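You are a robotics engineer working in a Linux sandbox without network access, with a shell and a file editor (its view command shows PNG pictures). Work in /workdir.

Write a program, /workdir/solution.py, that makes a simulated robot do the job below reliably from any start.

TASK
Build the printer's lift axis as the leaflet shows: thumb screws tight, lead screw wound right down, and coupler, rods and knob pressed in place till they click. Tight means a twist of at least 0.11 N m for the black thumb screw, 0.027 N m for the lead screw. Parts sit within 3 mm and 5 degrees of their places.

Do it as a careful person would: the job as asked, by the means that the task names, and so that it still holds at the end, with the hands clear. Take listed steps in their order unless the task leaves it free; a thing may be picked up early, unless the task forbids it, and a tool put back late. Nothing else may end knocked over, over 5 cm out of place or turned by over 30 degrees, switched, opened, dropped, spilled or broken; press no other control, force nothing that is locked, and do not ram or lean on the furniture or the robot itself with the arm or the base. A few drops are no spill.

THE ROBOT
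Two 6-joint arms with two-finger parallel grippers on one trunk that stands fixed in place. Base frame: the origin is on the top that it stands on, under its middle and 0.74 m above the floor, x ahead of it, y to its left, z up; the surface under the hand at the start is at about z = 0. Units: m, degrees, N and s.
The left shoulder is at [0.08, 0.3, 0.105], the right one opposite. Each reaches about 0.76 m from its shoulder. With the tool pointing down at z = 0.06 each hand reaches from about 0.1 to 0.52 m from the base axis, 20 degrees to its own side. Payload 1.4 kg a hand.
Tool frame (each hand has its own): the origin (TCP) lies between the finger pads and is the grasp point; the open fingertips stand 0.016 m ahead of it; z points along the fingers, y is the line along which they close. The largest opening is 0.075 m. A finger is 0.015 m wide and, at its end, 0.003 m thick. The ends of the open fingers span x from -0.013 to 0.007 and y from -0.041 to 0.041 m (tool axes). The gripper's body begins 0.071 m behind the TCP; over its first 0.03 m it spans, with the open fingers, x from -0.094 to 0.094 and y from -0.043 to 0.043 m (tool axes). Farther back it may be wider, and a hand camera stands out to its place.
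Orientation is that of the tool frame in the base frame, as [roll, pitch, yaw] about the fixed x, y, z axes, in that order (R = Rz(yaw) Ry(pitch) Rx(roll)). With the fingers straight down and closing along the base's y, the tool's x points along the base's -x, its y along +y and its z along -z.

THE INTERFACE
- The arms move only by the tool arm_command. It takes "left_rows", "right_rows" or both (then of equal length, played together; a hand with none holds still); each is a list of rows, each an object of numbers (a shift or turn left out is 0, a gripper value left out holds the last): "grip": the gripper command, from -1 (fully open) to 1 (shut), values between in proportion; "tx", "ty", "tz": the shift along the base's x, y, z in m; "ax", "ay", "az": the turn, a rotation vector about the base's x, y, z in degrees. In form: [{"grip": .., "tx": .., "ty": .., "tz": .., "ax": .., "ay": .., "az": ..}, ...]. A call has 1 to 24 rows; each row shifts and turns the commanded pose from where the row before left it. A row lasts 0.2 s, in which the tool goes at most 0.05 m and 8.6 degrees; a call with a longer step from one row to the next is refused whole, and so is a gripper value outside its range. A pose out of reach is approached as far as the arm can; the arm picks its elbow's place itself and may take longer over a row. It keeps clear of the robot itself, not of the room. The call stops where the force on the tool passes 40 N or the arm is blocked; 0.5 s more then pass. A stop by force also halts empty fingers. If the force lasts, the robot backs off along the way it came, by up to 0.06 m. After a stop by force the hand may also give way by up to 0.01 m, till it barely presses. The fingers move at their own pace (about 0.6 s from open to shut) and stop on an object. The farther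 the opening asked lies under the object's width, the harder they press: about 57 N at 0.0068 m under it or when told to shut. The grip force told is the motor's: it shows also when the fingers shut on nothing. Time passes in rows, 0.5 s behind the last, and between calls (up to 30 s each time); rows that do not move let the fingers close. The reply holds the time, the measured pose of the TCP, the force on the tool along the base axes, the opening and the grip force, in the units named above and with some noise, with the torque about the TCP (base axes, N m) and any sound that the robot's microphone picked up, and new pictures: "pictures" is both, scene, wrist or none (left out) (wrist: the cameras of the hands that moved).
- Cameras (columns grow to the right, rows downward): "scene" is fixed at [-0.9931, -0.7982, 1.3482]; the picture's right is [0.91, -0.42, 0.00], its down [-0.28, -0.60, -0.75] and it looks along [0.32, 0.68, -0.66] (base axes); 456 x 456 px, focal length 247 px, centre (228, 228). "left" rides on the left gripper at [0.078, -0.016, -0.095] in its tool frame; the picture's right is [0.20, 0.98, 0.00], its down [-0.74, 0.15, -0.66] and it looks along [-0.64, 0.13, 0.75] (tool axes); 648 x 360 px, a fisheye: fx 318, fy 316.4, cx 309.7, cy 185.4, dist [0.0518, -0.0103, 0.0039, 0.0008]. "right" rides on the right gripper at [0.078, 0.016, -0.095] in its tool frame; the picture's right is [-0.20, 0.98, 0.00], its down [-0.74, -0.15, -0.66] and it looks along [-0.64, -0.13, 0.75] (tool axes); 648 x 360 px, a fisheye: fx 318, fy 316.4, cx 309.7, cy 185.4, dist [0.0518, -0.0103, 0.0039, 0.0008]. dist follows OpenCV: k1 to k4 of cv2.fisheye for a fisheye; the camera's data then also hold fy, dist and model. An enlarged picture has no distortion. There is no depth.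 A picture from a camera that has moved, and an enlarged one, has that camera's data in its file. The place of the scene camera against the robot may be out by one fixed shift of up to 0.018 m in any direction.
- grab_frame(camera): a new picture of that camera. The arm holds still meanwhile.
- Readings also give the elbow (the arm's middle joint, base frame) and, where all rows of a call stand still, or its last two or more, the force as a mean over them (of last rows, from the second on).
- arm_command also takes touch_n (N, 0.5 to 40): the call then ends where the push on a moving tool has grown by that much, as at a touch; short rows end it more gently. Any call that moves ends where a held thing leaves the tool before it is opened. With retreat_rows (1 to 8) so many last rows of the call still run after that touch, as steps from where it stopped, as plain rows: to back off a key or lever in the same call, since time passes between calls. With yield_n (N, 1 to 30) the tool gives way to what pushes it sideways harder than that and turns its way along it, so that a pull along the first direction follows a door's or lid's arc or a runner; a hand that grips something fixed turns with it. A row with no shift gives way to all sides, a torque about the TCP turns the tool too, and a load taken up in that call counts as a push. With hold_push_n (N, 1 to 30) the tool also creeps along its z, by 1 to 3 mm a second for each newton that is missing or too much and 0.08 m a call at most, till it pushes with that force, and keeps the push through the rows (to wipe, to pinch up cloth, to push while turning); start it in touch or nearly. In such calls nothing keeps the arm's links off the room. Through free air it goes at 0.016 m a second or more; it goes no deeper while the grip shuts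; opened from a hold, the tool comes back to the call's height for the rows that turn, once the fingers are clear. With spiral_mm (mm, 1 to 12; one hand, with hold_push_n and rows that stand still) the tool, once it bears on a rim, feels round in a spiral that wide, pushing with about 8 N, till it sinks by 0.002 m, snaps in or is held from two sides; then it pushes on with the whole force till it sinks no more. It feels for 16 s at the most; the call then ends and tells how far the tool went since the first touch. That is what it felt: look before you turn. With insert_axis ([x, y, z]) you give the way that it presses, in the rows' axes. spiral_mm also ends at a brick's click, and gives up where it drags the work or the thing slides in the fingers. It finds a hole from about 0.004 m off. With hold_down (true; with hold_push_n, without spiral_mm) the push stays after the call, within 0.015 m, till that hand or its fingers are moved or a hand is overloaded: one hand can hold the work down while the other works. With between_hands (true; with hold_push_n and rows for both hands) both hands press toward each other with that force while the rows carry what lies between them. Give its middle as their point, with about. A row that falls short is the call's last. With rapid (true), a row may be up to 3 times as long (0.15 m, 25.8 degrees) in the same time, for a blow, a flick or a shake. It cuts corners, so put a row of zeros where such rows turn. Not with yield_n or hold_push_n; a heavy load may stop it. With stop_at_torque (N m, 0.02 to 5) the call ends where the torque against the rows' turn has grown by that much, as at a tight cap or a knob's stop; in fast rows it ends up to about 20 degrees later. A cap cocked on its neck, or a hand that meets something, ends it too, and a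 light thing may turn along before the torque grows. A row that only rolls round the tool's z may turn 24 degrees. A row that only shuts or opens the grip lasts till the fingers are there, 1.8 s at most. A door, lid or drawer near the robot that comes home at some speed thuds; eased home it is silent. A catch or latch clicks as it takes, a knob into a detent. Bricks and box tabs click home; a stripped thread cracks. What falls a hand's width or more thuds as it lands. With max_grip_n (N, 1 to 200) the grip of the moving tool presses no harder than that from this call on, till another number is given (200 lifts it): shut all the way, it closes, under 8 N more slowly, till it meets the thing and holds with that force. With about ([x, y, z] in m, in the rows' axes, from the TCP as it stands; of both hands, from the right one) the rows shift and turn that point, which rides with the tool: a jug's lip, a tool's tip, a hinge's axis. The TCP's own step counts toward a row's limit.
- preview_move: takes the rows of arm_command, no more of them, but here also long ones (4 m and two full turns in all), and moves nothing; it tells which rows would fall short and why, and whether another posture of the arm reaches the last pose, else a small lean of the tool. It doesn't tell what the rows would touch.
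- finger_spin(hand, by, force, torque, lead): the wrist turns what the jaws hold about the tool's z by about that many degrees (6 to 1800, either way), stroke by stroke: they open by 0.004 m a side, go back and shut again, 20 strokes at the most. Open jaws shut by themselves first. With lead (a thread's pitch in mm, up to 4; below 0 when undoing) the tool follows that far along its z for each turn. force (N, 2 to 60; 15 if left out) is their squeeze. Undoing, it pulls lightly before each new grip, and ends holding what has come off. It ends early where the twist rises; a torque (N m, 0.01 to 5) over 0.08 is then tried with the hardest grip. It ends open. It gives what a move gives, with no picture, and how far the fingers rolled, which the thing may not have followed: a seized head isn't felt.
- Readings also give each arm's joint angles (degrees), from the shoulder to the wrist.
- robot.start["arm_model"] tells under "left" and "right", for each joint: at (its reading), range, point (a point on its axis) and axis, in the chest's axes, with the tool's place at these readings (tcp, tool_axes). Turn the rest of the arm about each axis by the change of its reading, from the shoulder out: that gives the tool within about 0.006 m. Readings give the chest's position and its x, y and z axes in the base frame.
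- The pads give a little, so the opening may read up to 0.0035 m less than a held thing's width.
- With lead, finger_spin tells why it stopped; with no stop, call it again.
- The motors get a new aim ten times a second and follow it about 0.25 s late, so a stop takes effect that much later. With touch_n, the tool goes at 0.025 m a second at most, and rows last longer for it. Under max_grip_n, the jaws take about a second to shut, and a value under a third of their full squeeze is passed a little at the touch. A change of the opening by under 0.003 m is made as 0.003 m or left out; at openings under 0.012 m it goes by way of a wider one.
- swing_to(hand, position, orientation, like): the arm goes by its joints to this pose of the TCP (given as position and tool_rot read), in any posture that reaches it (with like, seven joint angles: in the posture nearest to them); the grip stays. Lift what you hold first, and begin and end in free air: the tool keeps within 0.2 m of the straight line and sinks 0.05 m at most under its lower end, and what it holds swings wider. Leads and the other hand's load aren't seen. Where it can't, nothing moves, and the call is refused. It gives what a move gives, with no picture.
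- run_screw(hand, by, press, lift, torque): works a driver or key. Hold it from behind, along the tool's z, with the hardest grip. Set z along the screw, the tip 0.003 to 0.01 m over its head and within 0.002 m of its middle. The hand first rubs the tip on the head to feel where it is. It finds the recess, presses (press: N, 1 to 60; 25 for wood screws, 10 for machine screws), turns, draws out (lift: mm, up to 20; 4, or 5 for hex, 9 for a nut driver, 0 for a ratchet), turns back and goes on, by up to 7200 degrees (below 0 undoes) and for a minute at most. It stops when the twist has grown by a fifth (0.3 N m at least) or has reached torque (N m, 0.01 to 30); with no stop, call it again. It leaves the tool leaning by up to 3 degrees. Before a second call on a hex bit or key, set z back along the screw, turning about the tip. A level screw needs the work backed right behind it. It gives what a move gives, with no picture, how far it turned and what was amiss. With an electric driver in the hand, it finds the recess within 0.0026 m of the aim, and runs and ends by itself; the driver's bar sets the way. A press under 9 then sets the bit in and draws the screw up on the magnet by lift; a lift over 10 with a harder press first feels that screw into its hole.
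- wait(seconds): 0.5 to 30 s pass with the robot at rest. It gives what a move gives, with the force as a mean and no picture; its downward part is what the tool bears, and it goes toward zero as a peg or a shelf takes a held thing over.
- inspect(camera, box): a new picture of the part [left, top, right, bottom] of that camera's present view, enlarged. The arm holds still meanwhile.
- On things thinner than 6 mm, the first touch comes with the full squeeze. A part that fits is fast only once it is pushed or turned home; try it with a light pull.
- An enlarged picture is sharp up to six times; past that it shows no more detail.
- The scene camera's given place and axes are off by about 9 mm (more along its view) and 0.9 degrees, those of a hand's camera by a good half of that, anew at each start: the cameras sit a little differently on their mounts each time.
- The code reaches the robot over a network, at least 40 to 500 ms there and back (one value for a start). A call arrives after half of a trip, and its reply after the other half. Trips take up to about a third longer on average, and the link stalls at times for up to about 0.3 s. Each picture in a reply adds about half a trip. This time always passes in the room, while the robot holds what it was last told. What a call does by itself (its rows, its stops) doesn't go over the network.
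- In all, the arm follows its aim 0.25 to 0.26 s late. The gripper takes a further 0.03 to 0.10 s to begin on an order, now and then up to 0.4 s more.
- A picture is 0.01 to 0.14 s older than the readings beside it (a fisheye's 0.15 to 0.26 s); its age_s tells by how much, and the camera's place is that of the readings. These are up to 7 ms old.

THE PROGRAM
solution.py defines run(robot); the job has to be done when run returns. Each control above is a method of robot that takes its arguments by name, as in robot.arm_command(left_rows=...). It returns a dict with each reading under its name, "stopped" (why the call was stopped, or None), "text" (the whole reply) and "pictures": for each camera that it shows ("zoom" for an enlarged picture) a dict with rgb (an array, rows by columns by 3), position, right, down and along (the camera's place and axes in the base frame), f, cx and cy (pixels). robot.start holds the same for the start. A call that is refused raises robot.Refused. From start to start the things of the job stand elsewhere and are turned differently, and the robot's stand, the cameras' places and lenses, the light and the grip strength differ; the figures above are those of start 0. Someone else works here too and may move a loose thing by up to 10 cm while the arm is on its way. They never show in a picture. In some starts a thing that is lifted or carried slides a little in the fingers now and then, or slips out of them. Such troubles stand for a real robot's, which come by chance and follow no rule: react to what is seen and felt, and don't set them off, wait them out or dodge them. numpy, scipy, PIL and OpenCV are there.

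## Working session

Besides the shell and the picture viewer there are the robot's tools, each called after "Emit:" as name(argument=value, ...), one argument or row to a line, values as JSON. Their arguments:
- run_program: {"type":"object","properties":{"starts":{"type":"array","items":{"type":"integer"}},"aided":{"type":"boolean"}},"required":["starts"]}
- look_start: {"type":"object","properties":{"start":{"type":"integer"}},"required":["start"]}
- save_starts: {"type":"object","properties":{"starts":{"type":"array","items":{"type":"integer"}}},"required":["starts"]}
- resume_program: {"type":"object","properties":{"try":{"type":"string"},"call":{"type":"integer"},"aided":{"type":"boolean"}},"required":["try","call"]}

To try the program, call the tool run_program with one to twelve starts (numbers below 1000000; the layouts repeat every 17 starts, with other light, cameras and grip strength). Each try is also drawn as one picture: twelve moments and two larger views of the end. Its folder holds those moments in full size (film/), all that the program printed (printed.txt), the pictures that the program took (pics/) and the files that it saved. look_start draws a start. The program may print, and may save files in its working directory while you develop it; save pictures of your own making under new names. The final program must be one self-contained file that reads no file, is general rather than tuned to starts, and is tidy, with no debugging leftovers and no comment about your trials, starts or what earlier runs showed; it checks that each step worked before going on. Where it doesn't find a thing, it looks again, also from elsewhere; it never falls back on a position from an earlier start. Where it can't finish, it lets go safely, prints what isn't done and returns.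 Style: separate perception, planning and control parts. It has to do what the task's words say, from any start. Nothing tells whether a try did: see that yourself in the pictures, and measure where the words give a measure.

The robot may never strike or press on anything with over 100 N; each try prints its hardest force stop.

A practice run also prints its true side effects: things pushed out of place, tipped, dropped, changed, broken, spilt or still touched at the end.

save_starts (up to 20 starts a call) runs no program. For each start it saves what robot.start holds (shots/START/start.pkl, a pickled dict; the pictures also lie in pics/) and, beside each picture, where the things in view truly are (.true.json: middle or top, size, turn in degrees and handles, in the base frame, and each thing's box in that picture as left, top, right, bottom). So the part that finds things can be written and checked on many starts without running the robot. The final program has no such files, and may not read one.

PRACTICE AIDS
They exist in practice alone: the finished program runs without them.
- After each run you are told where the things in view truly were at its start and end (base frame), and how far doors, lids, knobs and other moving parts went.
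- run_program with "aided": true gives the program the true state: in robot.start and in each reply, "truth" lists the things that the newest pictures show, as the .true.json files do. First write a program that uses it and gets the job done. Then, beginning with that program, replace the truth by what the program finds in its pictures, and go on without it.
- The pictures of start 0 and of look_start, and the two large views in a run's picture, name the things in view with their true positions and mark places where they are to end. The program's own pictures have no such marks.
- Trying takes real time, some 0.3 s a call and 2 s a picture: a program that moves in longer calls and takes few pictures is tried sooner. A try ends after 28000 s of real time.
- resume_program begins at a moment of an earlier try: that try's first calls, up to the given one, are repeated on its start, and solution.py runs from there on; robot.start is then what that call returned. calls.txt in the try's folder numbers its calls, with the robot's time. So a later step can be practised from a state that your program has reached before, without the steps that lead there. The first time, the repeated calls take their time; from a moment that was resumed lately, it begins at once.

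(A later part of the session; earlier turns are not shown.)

Emit:
run_program(
  starts=[128,129,130,131,132,133,134,135,136],
  aided=true,
)

```text
start 128: the program ran to its end; ended at 2564 s after 1403 calls; force stops 0; side effects: none; picture: runs/063_start128/film.png
truly, at the start (base frame, m): axis foot middle [0.357, -0.237, 0.023], turned 177.0 degrees; lift motor middle [0.095, -0.144, 0.03], turned -49.0 degrees; brass bushing middle [0.253, -0.419, 0.012], turned -76.0 degrees; brass bushing middle [0.32, -0.138, 0.012], turned 38.0 degrees; lift carriage middle [0.136, -0.465, 0.01], turned 106.0 degrees; top block middle [0.303, -0.553, 0.009], turned -121.0 degrees; black thumb screw middle [0.358, -0.442, 0.009], turned -110.0 degrees; guide rod middle [0.412, -0.336, 0.09], turned 90.0 degrees; guide rod middle [0.412, -0.378, 0.09], turned 90.0 degrees; lead screw middle [0.412, -0.42, 0.073], turned 90.0 degrees; jog knob middle [0.44, -0.034, 0.009], turned -128.0 degrees; gearbox cover middle [0.374, 0.259, 0.007], turned -100.0 degrees; filament drive wheel middle [0.38, 0.172, 0.009], turned 90.0 degrees; ring gear middle [0.264, 0.276, 0.015], turned -82.0 degrees; output bearing middle [0.317, 0.172, 0.004], turned 90.0 degrees; output carrier middle [0.247, 0.185, 0.018], turned -105.0 degrees
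truly, at the end (base frame, m): axis foot middle [0.356, -0.235, 0.023], turned 178.0 degrees; lift motor middle [0.356, -0.235, 0.038], turned -2.0 degrees; motor strap middle [0.356, -0.234, 0.05], turned -2.0 degrees; stop sleeve middle [0.398, -0.236, 0.058], turned -53.0 degrees; brass bushing middle [0.314, -0.233, 0.101], turned -20.0 degrees; stop sleeve middle [0.313, -0.233, 0.058], turned -99.0 degrees; brass bushing middle [0.398, -0.236, 0.101], turned 25.0 degrees; lift carriage middle [0.356, -0.235, 0.098], turned 178.0 degrees; top block middle [0.356, -0.235, 0.175], turned 178.0 degrees; guide rod middle [0.398, -0.236, 0.093], turned 58.0 degrees; black thumb screw middle [0.354, -0.266, 0.053], turned 111.0 degrees; guide rod middle [0.314, -0.233, 0.093], turned 148.0 degrees; shaft coupler middle [0.356, -0.235, 0.069], turned -156.0 degrees; lead screw middle [0.356, -0.235, 0.138], turned 134.0 degrees; jog knob middle [0.356, -0.235, 0.202], turned -146.0 degrees; planet carrier middle [0.247, 0.515, 0.014], turned -70.0 degrees
The lift axis is built.

start 129: the program ran to its end; ended at 2228 s after 1255 calls; force stops 0; side effects: none; picture: runs/063_start129/film.png
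truly, at the start (base frame, m): axis foot middle [0.245, -0.085, 0.023], turned -101.0 degrees; motor strap middle [0.18, 0.171, 0.004], turned -101.0 degrees; stop sleeve middle [0.432, -0.326, 0.03], turned -118.0 degrees; stop sleeve middle [0.365, -0.042, 0.03], turned -116.0 degrees; lift carriage middle [0.262, -0.354, 0.01], turned -31.0 degrees; top block middle [0.224, -0.233, 0.009], turned -163.0 degrees; black thumb screw middle [0.418, -0.24, 0.009], turned -160.0 degrees; guide rod middle [0.362, -0.136, 0.09], turned 90.0 degrees; black thumb screw middle [0.38, -0.375, 0.009], turned -90.0 degrees; guide rod middle [0.362, -0.178, 0.09], turned 90.0 degrees; shaft coupler middle [0.333, 0.055, 0.01], turned -90.0 degrees; lead screw middle [0.362, -0.22, 0.073], turned 90.0 degrees; jog knob middle [0.258, 0.119, 0.009], turned -17.0 degrees; filament drive wheel middle [0.33, 0.372, 0.009], turned 90.0 degrees; output bearing middle [0.267, 0.372, 0.004], turned 90.0 degrees; gearbox cover middle [0.324, 0.459, 0.007], turned -100.0 degrees
truly, at the end (base frame, m): axis foot middle [0.246, -0.088, 0.023], turned -101.0 degrees; lift motor middle [0.246, -0.088, 0.038], turned 169.0 degrees; motor strap middle [0.246, -0.088, 0.05], turned -101.0 degrees; stop sleeve middle [0.238, -0.129, 0.058], turned -70.0 degrees; brass bushing middle [0.254, -0.047, 0.101], turned 61.0 degrees; brass bushing middle [0.238, -0.129, 0.101], turned -59.0 degrees; lift carriage middle [0.246, -0.088, 0.098], turned 79.0 degrees; top block middle [0.246, -0.088, 0.175], turned -100.0 degrees; guide rod middle [0.238, -0.129, 0.093], turned 109.0 degrees; lead screw middle [0.246, -0.088, 0.138], turned 110.0 degrees; jog knob middle [0.246, -0.088, 0.202],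 turned -28.0 degrees; ring gear middle [0.214, 0.476, 0.015], turned -82.0 degrees; output carrier middle [0.197, 0.385, 0.018], turned -105.0 degrees; gearbox cover middle [0.324, 0.459, 0.007], turned -100.0 degrees; filament drive wheel middle [0.33, 0.372, 0.009], turned 90.0 degrees; planet carrier middle [0.197, 0.715, 0.014], turned -70.0 degrees
The lift axis is built.

start 130: the program ran to its end; ended at 1988 s after 1249 calls; force stops 0; side effects: none; picture: runs/063_start130/film.png
truly, at the start (base frame, m): axis foot middle [0.261, -0.092, 0.023], turned 83.0 degrees; lift motor middle [0.342, 0.259, 0.03], turned -55.0 degrees; stop sleeve middle [0.319, 0.199, 0.03], turned -137.0 degrees; lift carriage middle [0.503, -0.237, 0.01], turned -139.0 degrees; top block middle [0.028, -0.138, 0.009], turned -161.0 degrees; black thumb screw middle [0.362, -0.212, 0.026], turned 90.0 degrees; guide rod middle [0.362, -0.086, 0.09], turned 90.0 degrees; black thumb screw middle [0.362, -0.254, 0.026], turned 90.0 degrees; guide rod middle [0.362, -0.128, 0.09], turned 90.0 degrees; shaft coupler middle [0.234, 0.32, 0.01], turned 137.0 degrees; lead screw middle [0.362, -0.17, 0.073], turned 90.0 degrees; jog knob middle [0.277, 0.096, 0.009], turned -143.0 degrees; filament drive wheel middle [0.33, 0.422, 0.009], turned 90.0 degrees; output bearing middle [0.267, 0.422, 0.004], turned 90.0 degrees; leaflet middle [0.554, 0.121, 0.133], turned -88.0 degrees; gearbox cover middle [0.324, 0.509, 0.007], turned -100.0 degrees
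truly, at the end (base frame, m): axis foot middle [0.261, -0.093, 0.023], turned 83.0 degrees; lift motor middle [0.261, -0.093, 0.038], turned -97.0 degrees; motor strap middle [0.26, -0.093, 0.05], turned -97.0 degrees; stop sleeve middle [0.266, -0.051, 0.058], turned 140.0 degrees; lift carriage middle [0.261, -0.093, 0.098], turned -97.0 degrees; top block middle [0.261, -0.093, 0.175], turned -97.0 degrees; black thumb screw middle [0.23, -0.089, 0.053], turned 21.0 degrees; guide rod middle [0.266, -0.051, 0.093], turned 98.0 degrees; black thumb screw middle [0.292, -0.097, 0.053], turned -122.0 degrees; guide rod middle [0.255, -0.135, 0.093], turned 98.0 degrees; shaft coupler middle [0.261, -0.093, 0.069], turned 13.0 degrees; lead screw middle [0.261, -0.093, 0.138], turned 110.0 degrees; jog knob middle [0.261, -0.093, 0.202], turned -150.0 degrees; output carrier middle [0.197, 0.435, 0.018], turned -105.0 degrees; output bearing middle [0.267, 0.422, 0.004], turned 90.0 degrees; ring gear middle [0.214, 0.526, 0.015], turned -82.0 degrees
The lift axis is built.

start 131: the program ran to its end; ended at 4764 s after 2520 calls; force stops 0; side effects: none; picture: runs/063_start131/film.png
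truly, at the start (base frame, m): axis foot middle [0.292, -0.062, 0.023], turned -71.0 degrees; lift motor middle [0.427, -0.01, 0.03], turned 23.0 degrees; motor strap middle [0.223, 0.102, 0.004], turned -78.0 degrees; stop sleeve middle [0.334, 0.166, 0.03], turned 111.0 degrees; stop sleeve middle [0.408, 0.241, 0.03], turned 136.0 degrees; brass bushing middle [0.263, 0.207, 0.012], turned 90.0 degrees; lift carriage middle [0.249, -0.215, 0.01], turned 137.0 degrees; top block middle [0.26, -0.348, 0.009], turned 64.0 degrees; black thumb screw middle [0.453, -0.262, 0.009], turned 38.0 degrees; guide rod middle [0.412, -0.136, 0.09], turned 90.0 degrees; black thumb screw middle [0.445, -0.309, 0.009], turned 90.0 degrees; guide rod middle [0.412, -0.178, 0.09], turned 90.0 degrees; shaft coupler middle [0.312, 0.073, 0.01], turned 65.0 degrees; lead screw middle [0.412, -0.22, 0.073], turned 90.0 degrees; jog knob middle [0.319, 0.119, 0.009], turned 175.0 degrees; filament drive wheel middle [0.38, 0.372, 0.009], turned 90.0 degrees
truly, at the end (base frame, m): axis foot middle [0.292, -0.061, 0.023], turned -71.0 degrees; brass bushing middle [0.187, -0.097, 0.012], turned -12.0 degrees; stop sleeve middle [0.408, 0.241, 0.03], turned 136.0 degrees; lift carriage middle [0.249, -0.215, 0.01], turned 137.0 degrees; top block middle [0.26, -0.348, 0.009], turned 64.0 degrees; lead screw middle [0.412, -0.22, 0.073], turned 90.0 degrees; ring gear middle [0.264, 0.476, 0.015], turned -82.0 degrees; output carrier middle [0.247, 0.385, 0.018], turned -105.0 degrees; output bearing middle [0.317, 0.372, 0.004], turned 90.0 degrees; gearbox cover middle [0.374, 0.459, 0.007], turned -100.0 degrees; planet carrier middle [0.247, 0.715, 0.014], turned -70.0 degrees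; leaflet middle [0.591, 0.6, 0.133], turned -90.0 degrees
Stopped, as the rod 1 is not to be found. Not done: fit the rod 1, fit the rod 2, fit the sleeve 1, fit the sleeve 2, fit the carriage, fit the bushing 1, fit the bushing 2, seat the bushings, fit the lead screw, wind the lead screw down, fit the top block, fit the knob

start 132: the program ran to its end; ended at 2509 s after 1415 calls; force stops 0; side effects: none; picture: runs/063_start132/film.png
truly, at the start (base frame, m): axis foot middle [0.242, -0.028, 0.023], turned 42.0 degrees; lift motor middle [0.19, 0.231, 0.03], turned 179.0 degrees; motor strap middle [0.173, 0.136, 0.004], turned -63.0 degrees; stop sleeve middle [0.474, -0.125, 0.03], turned 88.0 degrees; brass bushing middle [0.255, -0.248, 0.012], turned -172.0 degrees; stop sleeve middle [0.264, -0.156, 0.03], turned -161.0 degrees; brass bushing middle [0.392, 0.201, 0.012], turned 0.0 degrees; lift carriage middle [0.21, -0.329, 0.01], turned 4.0 degrees; top block middle [0.341, -0.332, 0.009], turned 74.0 degrees; black thumb screw middle [0.293, -0.209, 0.009], turned -23.0 degrees; guide rod middle [0.412, -0.136, 0.09], turned 90.0 degrees; black thumb screw middle [0.481, -0.367, 0.009], turned -179.0 degrees; guide rod middle [0.412, -0.178, 0.09], turned 90.0 degrees; shaft coupler middle [0.436, -0.005, 0.01], turned -72.0 degrees; lead screw middle [0.412, -0.22, 0.073], turned 90.0 degrees; jog knob middle [0.287, 0.144, 0.009], turned 97.0 degrees
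truly, at the end (base frame, m): axis foot middle [0.244, -0.028, 0.023], turned 39.0 degrees; motor strap middle [0.244, -0.028, 0.05], turned -141.0 degrees; brass bushing middle [0.276, -0.001, 0.101], turned -37.0 degrees; lift carriage middle [0.244, -0.028, 0.098], turned 40.0 degrees; top block middle [0.244, -0.028, 0.175], turned 39.0 degrees; lead screw middle [0.244, -0.028, 0.138], turned 98.0 degrees; jog knob middle [0.244, -0.028, 0.202], turned 90.0 degrees; ring gear middle [0.264, 0.476, 0.015], turned -82.0 degrees; output bearing middle [0.317, 0.372, 0.004], turned 90.0 degrees; gearbox cover middle [0.374, 0.459, 0.007], turned -100.0 degrees; filament drive wheel middle [0.38, 0.372, 0.009], turned 90.0 degrees; planet carrier middle [0.247, 0.715, 0.014], turned -70.0 degrees
The lift axis is built.

start 133: the program ran to its end; ended at 2254 s after 1337 calls; force stops 0; side effects: none; picture: runs/063_start133/film.png
truly, at the start (base frame, m): axis foot middle [0.308, -0.264, 0.023], turned 26.0 degrees; lift motor middle [0.29, 0.095, 0.03], turned -24.0 degrees; motor strap middle [0.263, 0.177, 0.004], turned -89.0 degrees; stop sleeve middle [0.17, -0.069, 0.03], turned 131.0 degrees; brass bushing middle [0.357, 0.17, 0.012], turned 96.0 degrees; stop sleeve middle [0.139, 0.149, 0.03], turned -102.0 degrees; brass bushing middle [0.376, 0.268, 0.012], turned 160.0 degrees; lift carriage middle [0.424, 0.05, 0.01], turned -178.0 degrees; top block middle [0.224, 0.012, 0.009], turned 172.0 degrees; black thumb screw middle [0.373, -0.157, 0.009], turned 63.0 degrees; guide rod middle [0.412, -0.036, 0.09], turned 90.0 degrees; black thumb screw middle [0.458, -0.191, 0.009], turned -91.0 degrees; guide rod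 middle [0.412, -0.078, 0.09], turned 90.0 degrees; lead screw middle [0.412, -0.12, 0.073], turned 90.0 degrees; jog knob middle [0.422, 0.35, 0.009], turned 91.0 degrees; filament drive wheel middle [0.38, 0.472, 0.009], turned 90.0 degrees
truly, at the end (base frame, m): axis foot middle [0.309, -0.265, 0.023], turned 27.0 degrees; lift motor middle [0.309, -0.265, 0.038], turned 117.0 degrees; motor strap middle [0.309, -0.265, 0.05], turned 27.0 degrees; stop sleeve middle [0.347, -0.246, 0.058], turned -96.0 degrees; brass bushing middle [0.346, -0.246, 0.101], turned 47.0 degrees; stop sleeve middle [0.272, -0.284, 0.058], turned 167.0 degrees; brass bushing middle [0.272, -0.284, 0.101], turned 100.0 degrees; lift carriage middle [0.309, -0.265, 0.098], turned -152.0 degrees; top block middle [0.309, -0.265, 0.175], turned -153.0 degrees; black thumb screw middle [0.323, -0.292, 0.053], turned -87.0 degrees; guide rod middle [0.272, -0.284, 0.093], turned 42.0 degrees; lead screw middle [0.309, -0.265, 0.138], turned 57.0 degrees; jog knob middle [0.309, -0.265, 0.202], turned -47.0 degrees; output carrier middle [0.247, 0.485, 0.018], turned -105.0 degrees; output bearing middle [0.317, 0.472, 0.004], turned 90.0 degrees; ring gear middle [0.264, 0.576, 0.015], turned -82.0 degrees
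The lift axis is built.

start 134: the program ran to its end; ended at 2171 s after 1364 calls; force stops 0; side effects: none; picture: runs/063_start134/film.png
truly, at the start (base frame, m): axis foot middle [0.187, -0.082, 0.023], turned -114.0 degrees; lift motor middle [0.314, -0.128, 0.03], turned -39.0 degrees; motor strap middle [0.267, 0.126, 0.004], turned -77.0 degrees; brass bushing middle [0.397, -0.039, 0.012], turned -85.0 degrees; stop sleeve middle [0.388, 0.001, 0.03], turned -69.0 degrees; brass bushing middle [0.369, 0.148, 0.012], turned -170.0 degrees; top block middle [0.292, 0.062, 0.009], turned 1.0 degrees; black thumb screw middle [0.333, -0.243, 0.009], turned 134.0 degrees; guide rod middle [0.412, -0.136, 0.09], turned 90.0 degrees; black thumb screw middle [0.383, -0.342, 0.009], turned 155.0 degrees; guide rod middle [0.412, -0.178, 0.09], turned 90.0 degrees; shaft coupler middle [0.244, 0.206, 0.01], turned -128.0 degrees; lead screw middle [0.412, -0.22, 0.073], turned 90.0 degrees; jog knob middle [0.395, 0.239, 0.009], turned -93.0 degrees; filament drive wheel middle [0.38, 0.372, 0.009], turned 90.0 degrees; output bearing middle [0.317, 0.372, 0.004], turned 90.0 degrees
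truly, at the end (base frame, m): axis foot middle [0.188, -0.082, 0.023], turned -113.0 degrees; motor strap middle [0.188, -0.082, 0.05], turned -113.0 degrees; stop sleeve middle [0.204, -0.044, 0.058], turned -110.0 degrees; brass bushing middle [0.369, 0.148, 0.012], turned -170.0 degrees; lift carriage middle [0.153, -0.248, 0.01], turned -89.0 degrees; top block middle [0.292, 0.062, 0.009], turned 1.0 degrees; lead screw middle [0.412, -0.22, 0.073], turned 90.0 degrees; jog knob middle [0.395, 0.239, 0.009], turned -93.0 degrees; ring gear middle [0.264, 0.476, 0.015], turned -82.0 degrees; output bearing middle [0.317, 0.372, 0.004], turned 90.0 degrees; gearbox cover middle [0.374, 0.459, 0.007], turned -100.0 degrees; filament drive wheel middle [0.38, 0.372, 0.009], turned 90.0 degrees; planet carrier middle [0.247, 0.715, 0.014], turned -70.0 degrees; leaflet middle [0.591, 0.6, 0.133], turned -90.0 degrees
Stopped, as the carriage is not where it was. Not done: fit the carriage, fit the bushing 1, fit the bushing 2, seat the bushings, fit the lead screw, wind the lead screw down, fit the top block, fit the knob

start 135: the program ran to its end; ended at 1318 s after 806 calls; force stops 0; side effects: la sleeve0 is still touched; picture: runs/063_start135/film.png
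truly, at the start (base frame, m): axis foot middle [0.219, 0.089, 0.023], turned -162.0 degrees; motor strap middle [0.352, 0.25, 0.004], turned -70.0 degrees; stop sleeve middle [0.327, -0.09, 0.03], turned -162.0 degrees; brass bushing middle [0.385, 0.102, 0.012], turned -127.0 degrees; stop sleeve middle [0.301, 0.378, 0.03], turned -69.0 degrees; brass bushing middle [0.407, 0.184, 0.012], turned -72.0 degrees; lift carriage middle [0.323, -0.183, 0.01], turned -24.0 degrees; top block middle [0.205, -0.094, 0.009], turned 109.0 degrees; black thumb screw middle [0.455, -0.169, 0.009], turned -60.0 degrees; guide rod middle [0.412, -0.036, 0.09], turned 90.0 degrees; black thumb screw middle [0.446, -0.259, 0.009], turned -146.0 degrees; guide rod middle [0.412, -0.078, 0.09], turned 90.0 degrees; shaft coupler middle [0.279, 0.23, 0.01], turned 37.0 degrees; lead screw middle [0.412, -0.12, 0.073], turned 90.0 degrees; jog knob middle [0.456, 0.167, 0.009], turned -62.0 degrees; filament drive wheel middle [0.38, 0.472, 0.009], turned 90.0 degrees
truly, at the end (base frame, m): axis foot middle [0.238, 0.063, 0.023], turned 176.0 degrees; lift motor middle [0.238, 0.063, 0.038], turned 86.0 degrees; motor strap middle [0.238, 0.063, 0.05], turned 175.0 degrees; stop sleeve middle [0.351, 0.038, 0.255], turned -161.0 degrees; brass bushing middle [0.385, 0.102, 0.012], turned -127.0 degrees; brass bushing middle [0.407, 0.184, 0.012], turned -72.0 degrees; lift carriage middle [0.323, -0.183, 0.01], turned -24.0 degrees; top block middle [0.205, -0.094, 0.009], turned 109.0 degrees; black thumb screw middle [0.236, 0.032, 0.053], turned -133.0 degrees; guide rod middle [0.28, 0.06, 0.093], turned -169.0 degrees; black thumb screw middle [0.24, 0.094, 0.053],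 turned 98.0 degrees; guide rod middle [0.196, 0.066, 0.093], turned 100.0 degrees; shaft coupler middle [0.238, 0.063, 0.069], turned 8.0 degrees; lead screw middle [0.412, -0.12, 0.073], turned 90.0 degrees; jog knob middle [0.456, 0.167, 0.009], turned -62.0 degrees; leaflet middle [0.6, 0.081, 0.133], turned -92.0 degrees
^^^^^^^^^^^^^^^^^^^^^^^^^^^^^^^^^^^^^^^^^^^^^^^^
  File "/workdir/dev/src/j_find.py", line 321, in scour
    self.planner.clutter = clutter + keep_off * (height > 0.07)
                                     ~~~~~~~~~^~~~~~~~~~~~~~~~~
TypeError: can't multiply sequence by non-int of type 'numpy.bool'

start 136: the program ran to its end; ended at 2512 s after 1377 calls; force stops 0; side effects: none; picture: runs/063_start136/film.png
truly, at the start (base frame, m): axis foot middle [0.156, 0.019, 0.023], turned -165.0 degrees; lift motor middle [0.309, 0.166, 0.03], turned 72.0 degrees; stop sleeve middle [0.326, 0.059, 0.03], turned -61.0 degrees; stop sleeve middle [0.282, -0.007, 0.03], turned -164.0 degrees; lift carriage middle [0.134, -0.15, 0.01], turned -134.0 degrees; top block middle [0.26, -0.348, 0.009], turned 107.0 degrees; black thumb screw middle [0.379, -0.193, 0.009], turned -34.0 degrees; guide rod middle [0.312, -0.086, 0.09], turned 90.0 degrees; black thumb screw middle [0.36, -0.27, 0.009], turned -49.0 degrees; guide rod middle [0.312, -0.128, 0.09], turned 90.0 degrees; shaft coupler middle [0.281, 0.059, 0.01], turned 1.0 degrees; lead screw middle [0.312, -0.17, 0.073], turned 90.0 degrees; jog knob middle [0.261, 0.246, 0.009], turned 16.0 degrees; leaflet middle [0.489, 0.155, 0.133], turned -96.0 degrees; filament drive wheel middle [0.28, 0.422, 0.009], turned 90.0 degrees; output bearing middle [0.217, 0.422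, 0.004], turned 90.0 degrees
truly, at the end (base frame, m): axis foot middle [0.171, -0.004, 0.023], turned -144.0 degrees; lift motor middle [0.171, -0.004, 0.038], turned 36.0 degrees; motor strap middle [0.171, -0.004, 0.05], turned -144.0 degrees; stop sleeve middle [0.137, -0.029, 0.058], turned 76.0 degrees; brass bushing middle [0.137, -0.029, 0.101], turned 64.0 degrees; stop sleeve middle [0.204, 0.021, 0.058], turned -158.0 degrees; lift carriage middle [0.171, -0.004, 0.098], turned -144.0 degrees; top block middle [0.171, -0.004, 0.175], turned -144.0 degrees; guide rod middle [0.205, 0.021, 0.093], turned 111.0 degrees; shaft coupler middle [0.171, -0.004, 0.069], turned 65.0 degrees; lead screw middle [0.171, -0.004, 0.138], turned 154.0 degrees; jog knob middle [0.171, -0.004, 0.202], turned -69.0 degrees; filament drive wheel middle [0.28, 0.422, 0.009], turned 90.0 degrees; output carrier middle [0.147, 0.435, 0.018], turned -105.0 degrees; ring gear middle [0.164, 0.526, 0.015], turned -82.0 degrees; gearbox cover middle [0.274, 0.509, 0.007], turned -100.0 degrees
The lift axis is built.
```

```bash
cd /workdir/dev; cat hl.py; python3 hl.py 063 | cut -c1-170 | uniq -f1 -c | head -150
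```

```text
import sys,re,glob,ast
for r in sys.argv[1:]:
  for f in sorted(glob.glob('/workdir/runs/%s*/log.txt'%r)):
    if '_start' in r and not f.split('/')[-2]==r: continue
    print('==',f.split('/')[-2]);n=0;step=''
    for l in open(f):
        t=l.split(']')[0].split(' ')[0]+']'
        if ' STEP ' in l: step=l.split('STEP')[1].split('cpu')[0].strip()
        m=re.search(r'held name=(.*) merits=\[(.*?)\] changes=(.*)',l)
        if m:
            me=[float(v) for v in m.group(2).split()];ch=ast.literal_eval(m.group(3));i=max(range(len(me)),key=lambda i:me[i])
            if i: print(t,' held',m.group(1),me[0],'->',me[i],ch[i])
        elif 'FAKE' in l: print(t,l.split('FAKE')[1].strip())
        elif 'MISHAP' in l: print(t,'!!',step,':',l.split('MISHAP')[1].split("['")[0].replace('Setback ','').strip()[:110], (l.split("['")[1][-32:].replace("'",'').strip() if "['" in l else ''))
        elif 'enter name' in l and 'attempt=5 push=0' in l: print(t,l.split('enter')[1].strip()[:50])
        elif 'heard' in l and 'snap' not in l: print(t,l.strip()[-60:])
        elif 'review' in l and 'name=' in l: print(t,l.split(']',1)[1].strip()[:150])
        elif 'END' in l or 'CRASH' in l: print(l.strip()[:120])
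      1 == 063_start128
      1 [1144] !! fit the top block : the right arm stopped: stopped in row 5 (right hand): the held thing left the tool; the commanded pose is now  approach, travel, follow]
      1 [1169] ; the commanded pose is now the measured one ['heard: thud']
      1 [1169] !! fit the top block : the right arm stopped: stopped in row 13 (right hand): the held thing left the tool; the commanded pose is now approach, travel, follow]
      7 [1191] !! fit the top block : Missing the top block is not where it was fit, fetch, take, grasp]
      1 [1265] !! fit the top block : the right arm stopped: stopped in row 4 (right hand): the held thing left the tool; the commanded pose is now  ch, take, glide, follow]
      1 [1307] !! fit the top block : Missing the top block is not where it was fit, fetch, take, grasp]
      1 [1403 2564] END foot [0.356, -0.235] 178 | top block [0, 0, 0]/0 | knob [0, 0, 0]/0
      1 == 063_start129
      1 [648] ; the commanded pose is now the measured one ['heard: thud']
      1 [648] !! fit the coupler : the right arm stopped: stopped in row 11 (right hand): the held thing left the tool; the commanded pose is now approach, travel, follow]
      1 [1190] name=top block attempt=5 push=0.0 past=1.3826 F=[0
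      1 [1255 2228] END foot [0.246, -0.088] -101 | top block [0, 0, -1]/0 | knob [0, 0, 0]/0
      1 == 063_start130
      1 [708]  held rod 1 0.53 -> 0.56 [0, 0, -1, 0, 0, 0]
      1 [930] !! fit the bushing 2 : the right arm stopped: stopped in row 6 (right hand): the held thing left the tool; the commanded pose is now  approach, travel, follow]
      1 [972]  held bushing 2 0.59 -> 0.84 [1, 0, 0, -1, -6, 0]
      1 [973] !! fit the bushing 2 : the bushing 2 has slid in the fingers put, lower, enter, look]
      1 [1018] !! fit the lead screw : the lead screw has slid down in the fingers fit, put, arrive]
      1 [1026]  held lead screw 0.71 -> 0.78 [-1, 0, 7, 0, 0, 0]
      1 [1029] review name=lead screw pinch=[0.0008 0.0004 0.0976] tilt=20.1576 at=[ 0.3565 -0.1732  0.0235] hole=None
      1 [1249 1988] END foot [0.261, -0.093] 83 | top block [0, 0, -1]/0 | knob [0, 0, 0]/0
      1 == 063_start131
      1 [229] !! fit the screw 1 : Missing the screw 1 is not where it was fit, fetch, take, grasp]
      1 [646] !! fit the rod 1 : the right arm stopped: stopped in row 10 (right hand): the held thing left the tool; the commanded pose is now approach, travel, follow]
      3 [825] !! fit the rod 1 : the rod 1 is not to be found , refind, search, scour]
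      1 [1107] !! fit the rod 1 : the rod 1 has moved fit, fetch, take, grasp]
      1 [1123] !! fit the rod 1 : Missing the rod 1 is not where it was , take, grasp, close_on]
      1 [1292] !! fit the rod 1 : Missing the rod 1 is not where it was fit, fetch]
      2 [1472] !! fit the rod 1 : the rod 1 is not to be found , refind, search, scour]
      1 [1746] !! fit the rod 1 : Missing the rod 1 is not where it was , take, grasp, close_on]
      4 [2055] !! fit the rod 1 : the rod 1 is not to be found , refind, search, scour]
      1 [2520 4764] END foot [0.292, -0.061] -71 | screw 2 [1, 0, 0]/0 | coupler [1, 0, -1]/0
      1 == 063_start132
      1 [224]  held screw 1 0.74 -> 0.85 [-4, 1, 2, 1, 16, -1]
      1 [1113]  held lead screw 0.41 -> 0.58 [-3, 0, 0, 0, 0, -1]
      1 [1129]  held lead screw 0.6 -> 0.64 [1, 0, 4, 0, 0, 0]
      1 [1145] [1145 2011]   reply arm_command {} None ['heard: thud']
      1 [1161] !! fit the lead screw : Missing the lead screw is not where it was fit, check]
      1 [1415 2509] END foot [0.244, -0.028] 39 | top block [0, 0, -1]/0 | knob [0, 0, 0]/0
      1 == 063_start133
      2 [620] !! fit the coupler : the coupler does not go in fit, put, lower, enter]
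      1 [1086] name=lead screw attempt=5 push=0.0 past=1.1683 F=[
      1 [1337 2254] END foot [0.309, -0.265] 27 | top block [0, 0, -1]/0 | knob [0, 0, 0]/0
      1 == 063_start134
      1 [179]  held motor 0.54 -> 0.62 [1, 0, 0, 1, 0, 0]
      1 [191]  held motor 0.62 -> 0.63 [0, 0, 0, 0, 0, 0]
      1 [219] name=motor attempt=5 push=0.0 past=0.0954 F=[-1.5 
      1 [284] !! fit the motor : the motor does not go in fit, put, lower, enter]
      1 [297]  held motor 0.71 -> 0.8 [0, 0, -4, 0, -1, 0]
      1 [329]  held strap 0.64 -> 0.81 [-2, -1, 2, 0, 1, 0]
      1 [422]  held screw 1 0.75 -> 0.87 [-5, 0, 0, 0, 10, 0]
      1 [423] !! fit the screw 1 : the screw 1 has slid in the fingers put, lower, enter, look]
      1 [464] ; the commanded pose is now the measured one ['heard: thud']
      1 [464] !! fit the screw 2 : the right arm stopped: stopped in row 6 (right hand): the held thing left the tool; the commanded pose is now  approach, travel, follow]
      2 [498] !! fit the screw 2 : Missing the screw 2 is not where it was fit, fetch]
      2 [552] !! fit the screw 2 : the screw 2 has slid in the fingers put, lower, enter, look]
      1 [581]  held screw 2 0.78 -> 0.86 [0, 1, 0, 2, -5, 0]
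      1 [597]  held screw 2 0.81 -> 0.85 [-4, 1, 0, 2, 10, 0]
      1 [1040]  held sleeve 1 0.47 -> 0.81 [-1, -1, -4, -1, 0, 0]
     14 [1100] !! fit the carriage : Missing the carriage is not where it was fit, fetch]
      1 [1364 2171] END foot [0.188, -0.082] -113 | sleeve 1 [0, -1, 0]/0 | sleeve 2 [-1, 0, 0]/0
      1 == 063_start135
      1 [131] !! fit the motor : Missing the motor is not where it was fit, fetch, take, grasp]
      1 [266]  held screw 1 0.79 -> 0.84 [-7, 0, 2, 0, 14, 0]
      1 [267] !! fit the screw 1 : the screw 1 has slid in the fingers put, lower, enter, look]
      1 [775] !! fit the sleeve 1 : the sleeve 1 is not in the fingers as it was fit, put, lower, go]
      1 [784] !! fit the sleeve 1 : Missing the foot is not where it was put, lower, enter, look]
      1 [806 1318] CRASH Traceback (most recent call last):
      1 x=setup(robot);x.run();TRACE.say('END',note(x))
      1 == 063_start136
      1 [168] !! fit the motor : Missing the motor is not where it was fit, fetch, take, grasp]
      1 [204]  held motor 0.63 -> 0.79 [-1, 0, 1, 0, 0, 0]
      1 [370]  held screw 2 0.68 -> 0.81 [6, 0, 1, 0, -15, 1]
      1 [371] !! fit the screw 2 : the screw 2 has slid in the fingers put, lower, enter, look]
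      1 [1071] !! fit the lead screw : the lead screw has slid in the fingers put, lower, enter, look]
      1 [1079]  held lead screw 0.62 -> 0.73 [0, 0, 2, 0, 0, 0]
      1 [1080] review name=lead screw pinch=[ 0.0014 -0.0001  0.0907] tilt=20.1209 at=[ 0.1677 -0.009   0.1242] hole=None
      1 [1093]  held lead screw 0.65 -> 0.76 [0, 0, 1, 0, 0, 0]
      1 [1273] !! fit the top block : the right arm stopped: stopped in row 5 (right hand): the held thing left the tool; the commanded pose is now  ch, take, glide, follow]
      1 [1377 2511] END foot [0.171, -0.004] -144 | top block [0, 0, -1]/0 | knob [0, 0, 0]/0
```

```bash
cd /workdir/dev; cat src/j_find.py
```

```text
# The parts that lie loose on the table, the larger ones first, and where the stand has a hole to fit each of the others.
LOOSE = ('carriage', 'top block', 'strap', 'motor', 'knob', 'coupler', 'bushing 1', 'bushing 2', 'sleeve 1', 'sleeve 2')
RACKED = {'rod 1': seat_at(84, 0, 5), 'rod 2': seat_at(42, 0, 5), 'lead screw': seat_at(0, 0, 5),
          'screw 1': seat_at(-42, 0, 9.8), 'screw 2': seat_at(-84, 0, 9.8)}
LOOSE_IN_HOLE = spread([0.4, 0.4, 0.6], [1.3, 1.3, 0.01])
SEATED_DOUBTS = [spread(0.01, 0.01), spread([1.5, 1.5, 8], [3, 3, 4])]


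class Finder:
    """Finds the parts: roughly in wide pictures from several places, then exactly in a close one."""

    def __init__(self, hands):
        self.hands, self.link, self.belief, self.eyes, self.planner = hands, hands.link, hands.belief, hands.eyes, hands.planner
        self.sightings, self.shots, self.glances, self.table = {hand: [] for hand in HANDS}, [], [], None
        self.disturbed, self.rolling, self.table_ends = set(), {}, (-np.inf, np.inf)

    def survey(self):
        """Learns the arms' errors and roughly what stands where, and finds the stand and its parts."""
        for hand in HANDS:
            self.hands.rise(hand)
        self.shots = self.look_round()
        if 'foot' not in self.belief.local:
            self.shots += self.look_round(-12)
        if 'foot' not in self.belief.local:
            raise Setback('the foot is not to be seen')
        for hand in HANDS:
            self.calibrate(hand, 4)
        self.table = TableMap(self.belief, self.shots, known=['foot'])
        for name in ('stand', *LOOSE):
            for pose in self.candidates(self.table, name)[:1]:
                self.belief.put(name, 'base', pose, spread(5, 5))
        self.map_clutter()
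        for hand in HANDS:
            self.calibrate(hand, 8)
        self.table = TableMap(self.belief, self.shots, known=['foot'])
        self.table_ends = self.table.ends()
        self.pin_down(['stand'])
        self.empty_stand()
        self.seek(RACKED)

    def take_stock(self):
        """Finds the loose parts exactly, and maps what else stands on the table."""
        self.pin_down(LOOSE)
        self.seek(SEATS)
        if not set(SEATS) <= set(self.belief.local):
            self.shots = self.look_round()
            self.table = TableMap(self.belief, self.shots, known=['foot'])
            self.seek(SEATS)
        self.map_clutter()
        TRACE('survey', shots=self.shots)
        self.shots, self.table = [], None

    def pin_down(self, names):
        """Looks closely at those of some parts that are roughly known, from left to right."""
        for name in sorted(set(names) & set(self.belief.parts()), key=lambda name: -self.belief.pose(name)[1, 3]):
            self.find_among(name, self.candidates(self.table, name, self.belief.pose(name)[:3, 3]))

    def seek(self, names):
        """Looks for those of some parts that are not yet known."""
        for name in names:
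            if name not in self.belief.local:
                self.find_among(name, self.candidates(self.table, name))

    def map_clutter(self):
        """Takes all but the known parts as clutter, and the room above the stand too till its long parts are known."""
        self.planner.clutter = [Clutter(TableMap(self.belief, self.shots, known=self.belief.parts()))]
        self.thin_clutter(self.glances)
        if 'stand' in self.belief.local and not any(is_long(name) for name in self.belief.parts()):
            self.planner.clutter.append(Block(self.belief.pose('stand'), (0.11, 0.022, 0.18)))

    def thin_clutter(self, shots):
        """Drops what has left its place since it was mapped."""
        if shots:
            self.planner.clutter[0].thin(TableMap(self.belief, shots, known=self.belief.parts()))

    def look_over(self, spot):
        """Wide pictures of the table round a spot, from three places."""
        tried = []
        hands = (self.view_of(spot, tried, (0.28, 0.33, 0.4), (50, 62, 74)) for _ in range(3))
        return [self.eyes.shot(hand) for hand in hands if hand]

    def look_round(self, turned=0):
        """Wide pictures of the whole table from high above it."""
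        shots = []
        for hand in HANDS[::-1]:
            self.hands.park(OTHER[hand])
            if not self.sightings[hand]:
                self.eyes.measure_fingers(hand)
            for posture in SURVEY_POSTURES:
                self.hands.assume(hand, posture + [turned, 0, 0, 0, 0, 0])
                shots.append(self.eyes.shot(hand))
                if len(self.sightings[hand]) < 8:
                    self.sight_foot(hand, shots[-1].view)
        return shots

    def sight_foot(self, hand, view=None):
        if self.sightings[hand]:
            seen = self.eyes.measure(hand, 'foot', least_support=0.55)
        else:
            seen = self.eyes.spot_foot(hand, view or self.eyes.wide(hand))
        if seen:
            self.sightings[hand].append(self.belief.true_joints(hand))

    def calibrate(self, hand, count):
        """Looks at the foot from postures unlike those so far, till it has been seen so often."""
        target, tried = apply(self.belief.pose('foot'), 0.02 * Z), list(self.sightings[hand])
        while len(self.sightings[hand]) < count and len(tried) < count + 6:
            self.hands.park(OTHER[hand])
            q, cost = self.planner.lookouts(hand, target, (0.2, 0.26, 0.32, 0.39, 0.46), (40, 52, 64, 76), berth=0.0295)
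            if not self.hands.take_post(hand, q, cost - (cdist(q, tried).min(1) / 25 if tried else 0)):
                break
            tried.append(self.belief.true_joints(hand))
            self.sight_foot(hand)

    def rests(self, name):
        """The ways a part may lie: one with flat sides lies as it was laid out till it has gone missing."""
        return resting_poses(name)[:1 if symmetry_of(name) and name not in self.disturbed else None]

    def candidates(self, table, name, near=None, least_merit=0.22):
        """Poses at which the map suggests a part and nothing else is known; parts lie near their kit's foot or stand."""
        racked = name in RACKED and 'stand' in self.belief.local
        if near is None:
            near = (self.belief.pose('stand') @ RACKED[name] if racked else self.belief.pose('foot'))[:3, 3]
        blocks, found = TRUNK + self.belief.blocks(name), []
        for merit, pose in table.candidates(name, self.rests(name), least_merit):
            heart = apply(pose, heart_of(name))
            room = min(block.distance(np.array([[*heart[:2], block.pose[2, 3]]]))[0] for block in blocks)
            if room > 0.004 and self.table_ends[0] < heart[1] < self.table_ends[1]:
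                found.append(((1.5 if racked else 0.5) * norm(heart - near) - merit, pose))
        return [pose for _, pose in sorted(found, key=lambda candidate: candidate[0])]

    def find_among(self, name, poses):
        """Looks closely at the likeliest of some poses, each from up to two places; true when the part is found."""
        for pose in poses[:3]:
            heart, tried = apply(pose, heart_of(name)), []
            for _ in range(2):
                self.belief.put(name, 'base', pose, spread(5, 5))
                hand = self.view_of(heart, tried, (0.17, 0.21, 0.26, 0.32) if reach_of(name) < 0.1 else (0.28, 0.34))
                if hand and (self.recognise(hand, name, pose) or self.glance(hand, name, heart)):
                    return True
        self.belief.forget(name)
        return False

    def recognise(self, hand, name, pose):
        """Makes sure of a part that is thought to lie at about this pose in a camera's view."""
        yaw = yaw_of(pose) if symmetry_of(name) and lean_of(pose) < 1 else 0.0
        self.belief.put(name, 'base', on_table(*apply(pose, heart_of(name))[:2], yaw), spread([5, 5, 0.3], 0.05))
        before = self.belief.snapshot()
        if self.eyes.identify(hand, name, self.rests(name), 0.72 if kind_of(name) == 'screw' else 0.55):
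            self.note_rolling(hand, name)
            if not (name == 'coupler' or is_long(name)) or self.tell_ends(name):
                return True
        else:
            self.belief.go_back(before)
        self.belief.forget(name)
        return False

    def note_rolling(self, hand, name):
        """Looks twice at a part that can roll, and notes its speed if it does."""
        self.rolling.pop(name, None)
        places, times = [], []
        for pause in (0.5, 2.5) if can_roll(name, self.belief.pose(name)) else ():
            self.link.call('wait', seconds=pause)
            if self.eyes.track([hand], name, resting_doubts(name, self.belief.pose(name))[1:]):
                places.append(apply(self.belief.pose(name), heart_of(name)) * [1, 1, 0])
                times.append(self.link.clock())
        TRACE('roll', name=name, way=np.diff(places, axis=0) * 1e3 if places else None, took=np.diff(times))
        if len(places) == 2 and norm(places[1] - places[0]) > 0.001:
            self.rolling[name] = (places[1] - places[0]) / (times[1] - times[0]), times[1]

    def anticipate(self, name):
        """Takes a rolling part to lie where it will be when a hand gets to it."""
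        if name in self.rolling:
            speed, seen = self.rolling.pop(name)
            pose = moved(self.belief.pose(name), speed * min(90, self.link.clock() + 15 - seen))
            self.belief.put(name, 'base', pose, resting_doubts(name, pose)[1])

    def glance(self, hand, name, near):
        """Looks round a spot for a part that has rolled or been pushed away from it."""
        self.glances = [*self.glances[-5:], self.eyes.shot(hand)]
        table = TableMap(self.belief, self.glances[-1:], known=self.belief.parts())
        poses = [pose for pose in self.candidates(table, name, near, 0.4) if 0.008 < norm(apply(pose, heart_of(name)) - near) < 0.2]
        return any(self.recognise(hand, name, pose) for pose in poses[:2])

    def tell_ends(self, name):
        """Tells a part's ends apart by its bores, band or thread; true once that is done."""
        tried = []
        for _ in range(3):
            pose = self.belief.pose(name)
            views = ((0.22, 0.27, 0.33), (42, 54, 66)) if is_long(name) else ((0.15, 0.19, 0.24, 0.3), (22, 32, 42, 54, 70), pose[:3, 2])
            hand = self.view_of(apply(pose, heart_of(name)), tried, *views)
            if hand and self.eyes.track([hand], name, resting_doubts(name, pose)):
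                as_thought = self.eyes.ends_as_thought(hand, name)
                if as_thought is False:
                    self.belief.reframe(name, end_for_end(name))
                if as_thought is not None:
                    return True
        return False

    def view_of(self, target, tried, distances, elevations=(42, 54, 66), along=None):
        """Points the handier camera at a spot from a place not yet tried; gives its hand."""
        for hand in sorted(HANDS, key=lambda hand: norm(target - shoulder(hand))):
            self.hands.park(OTHER[hand])
            q, cost = self.planner.lookouts(hand, target, distances, elevations, tried=tried, along=along)
            if self.hands.take_post(hand, q, cost):
                tried.append(self.belief.pose(camera_of(hand))[:3, 3])
                return hand
        return None

    def empty_stand(self):
        """Finds which parts stand in the stand's holes."""
        if 'stand' not in self.belief.local:
            return
        tried, unsure = [], list(RACKED)
        for _ in range(3):
            hand = self.view_of(apply(self.belief.pose('stand'), 0.1 * Z), tried, (0.28, 0.33, 0.38), (26, 34, 42),
                                self.belief.pose('stand')[:3, 1])
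            stand = hand and self.belief.relative(camera_of(hand), 'stand')[0]
            view = hand and self.eyes.close(hand, apply(stand, list(itertools.product((-0.115, 0.115), (-0.025, 0.025), (0, 0.18)))))
            if not view or not self.eyes.measure(hand, 'stand', view):
                continue
            if len(unsure) == len(RACKED):
                self.eyes.orient_stand(hand, view, [RACKED['rod 1'], RACKED['rod 2']])
            for name in list(unsure):
                self.belief.put(name, 'stand', RACKED[name], LOOSE_IN_HOLE)
                seen = self.eyes.measure(hand, name, view)
                if not seen:
                    self.belief.forget(name)
                if seen or seen is False and kind_of(name) == 'screw':
                    unsure.remove(name)
            if not unsure:
                break

    def sight(self, name, doubts=None):
        """Looks at a part where it should be, from up to three places; gives the hand that saw it, or None."""
        tried, denied = [], 0
        distances = (0.17, 0.21, 0.26, 0.32) if reach_of(name) < 0.08 else (0.26, 0.32, 0.38)
        while len(tried) < 3 and denied < 2:
            pose = self.belief.pose(name)
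            hand = self.view_of(apply(pose, heart_of(name)), tried, distances, (22, 34, 46, 58))
            if not hand:
                break
            if self.belief.parent[name] != 'base':
                self.eyes.track([hand], self.belief.parent[name], resting_doubts('foot', np.eye(4)))
            seen = self.eyes.track([hand], name, doubts or resting_doubts(name, pose))
            if seen:
                return hand
            denied += seen is False
        return None

    def gauge(self, name, cameras):
        """Measures how high the lead screw stands by the end of its thread; true once that is done."""
        tried = []
        for attempt in range(4):
            if attempt:
                cameras = [self.view_of(apply(self.belief.pose(name), THREAD_END * Z), tried, (0.18, 0.23, 0.29), (12, 22, 34))]
            for hand in filter(None, cameras):
                rise = self.eyes.thread_rise(hand, name, -0.016, 0.04) if self.eyes.measure(hand, name) else None
                if rise is not None:
                    self.belief.reframe(name, shift(z=rise))
                    return True
        return False

    def refind(self, name):
        """Finds a part that was missed: where it was, with what it stands in, or elsewhere."""
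        parent = self.belief.parent.get(name)
        if parent in ('foot', 'stand') and not self.sight(parent):
            self.search(parent)
        if parent != 'base':
            found = parent and self.sight(name, SEATED_DOUBTS if parent == 'foot' else None)
        elif apply(self.belief.pose(name), corners_of(shape_of(name)))[:, 2].min() > 0.008:
            found = False
        else:
            found = self.chase(name) if can_roll(name, self.belief.pose(name)) else self.sight(name)
        if not found:
            self.search(name)

    def chase(self, name):
        """Looks for a part that may have rolled, where it was and round about; true when it is found."""
        pose = self.belief.pose(name)
        try:
            return self.find_among(name, [pose])
        finally:
            if name not in self.belief.local:
                self.belief.put(name, 'base', pose, resting_doubts(name, pose)[-1])

    def search(self, name):
        """Finds a part anew, and with it the parts that it carries."""
        self.disturbed.add(name)
        if name not in self.belief.local:
            return self.scour(name, None, 0.065)
        last = self.belief.pose(name)
        riders = {rider: self.belief.local[rider] for rider in self.belief.parts() if self.belief.parent[rider] == name}
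        tallest = max([0.065] + [apply(pose, top_of(rider))[2] for rider, pose in riders.items()])
        for part in (name, *riders):
            self.belief.forget(part)
        try:
            self.scour(name, apply(last, heart_of(name)) * [1, 1, 0], tallest)
        finally:
            if name in ('foot', 'stand'):
                if name not in self.belief.local:
                    self.belief.put(name, 'base', last, resting_doubts(name, last)[1])
                self.belief.reframe(name, turn(Z, 180 * (self.belief.pose(name)[:3, 0] @ last[:3, 0] < 0)))
            for rider, pose in riders.items():
                self.belief.put(rider, name, pose, LOOSE_IN_HOLE)

    def scour(self, name, last, height):
        """Searches round the place where a part was last, then the whole table; the arms stay above its height."""
        clutter = self.planner.clutter
        try:
            for everywhere in (False, False, True) if last is not None else (True,):
                keep_off = [] if last is None else [Block(shift(*last), (*[0.12 + reach_of(name)] * 2, height), True)]
                if everywhere:
                    self.planner.clutter = clutter + keep_off + [Block(shift(0.3, 0, 0), (1, 1, 0.065))]
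                    shots = self.look_round()
                else:
                    self.planner.clutter = clutter + keep_off
                    shots = self.look_over(last)
                self.planner.clutter = clutter + keep_off * (height > 0.07)
                poses = self.candidates(TableMap(self.belief, shots, known=self.belief.parts()), name, last) if shots else []
                taken = lambda pose: clutter[0].distance(apply(pose, heart_of(name))[None] * [1, 1, 0])[0] <= 0
                if self.find_among(name, [pose for pose in poses if last is None or not taken(pose)]):
                    if last is None:
                        clutter[0].erase(blocks_of(name, self.belief.pose(name)), 0.02)
                    return
        finally:
            self.planner.clutter = clutter
        raise Setback(f'the {name} is not to be found')
```

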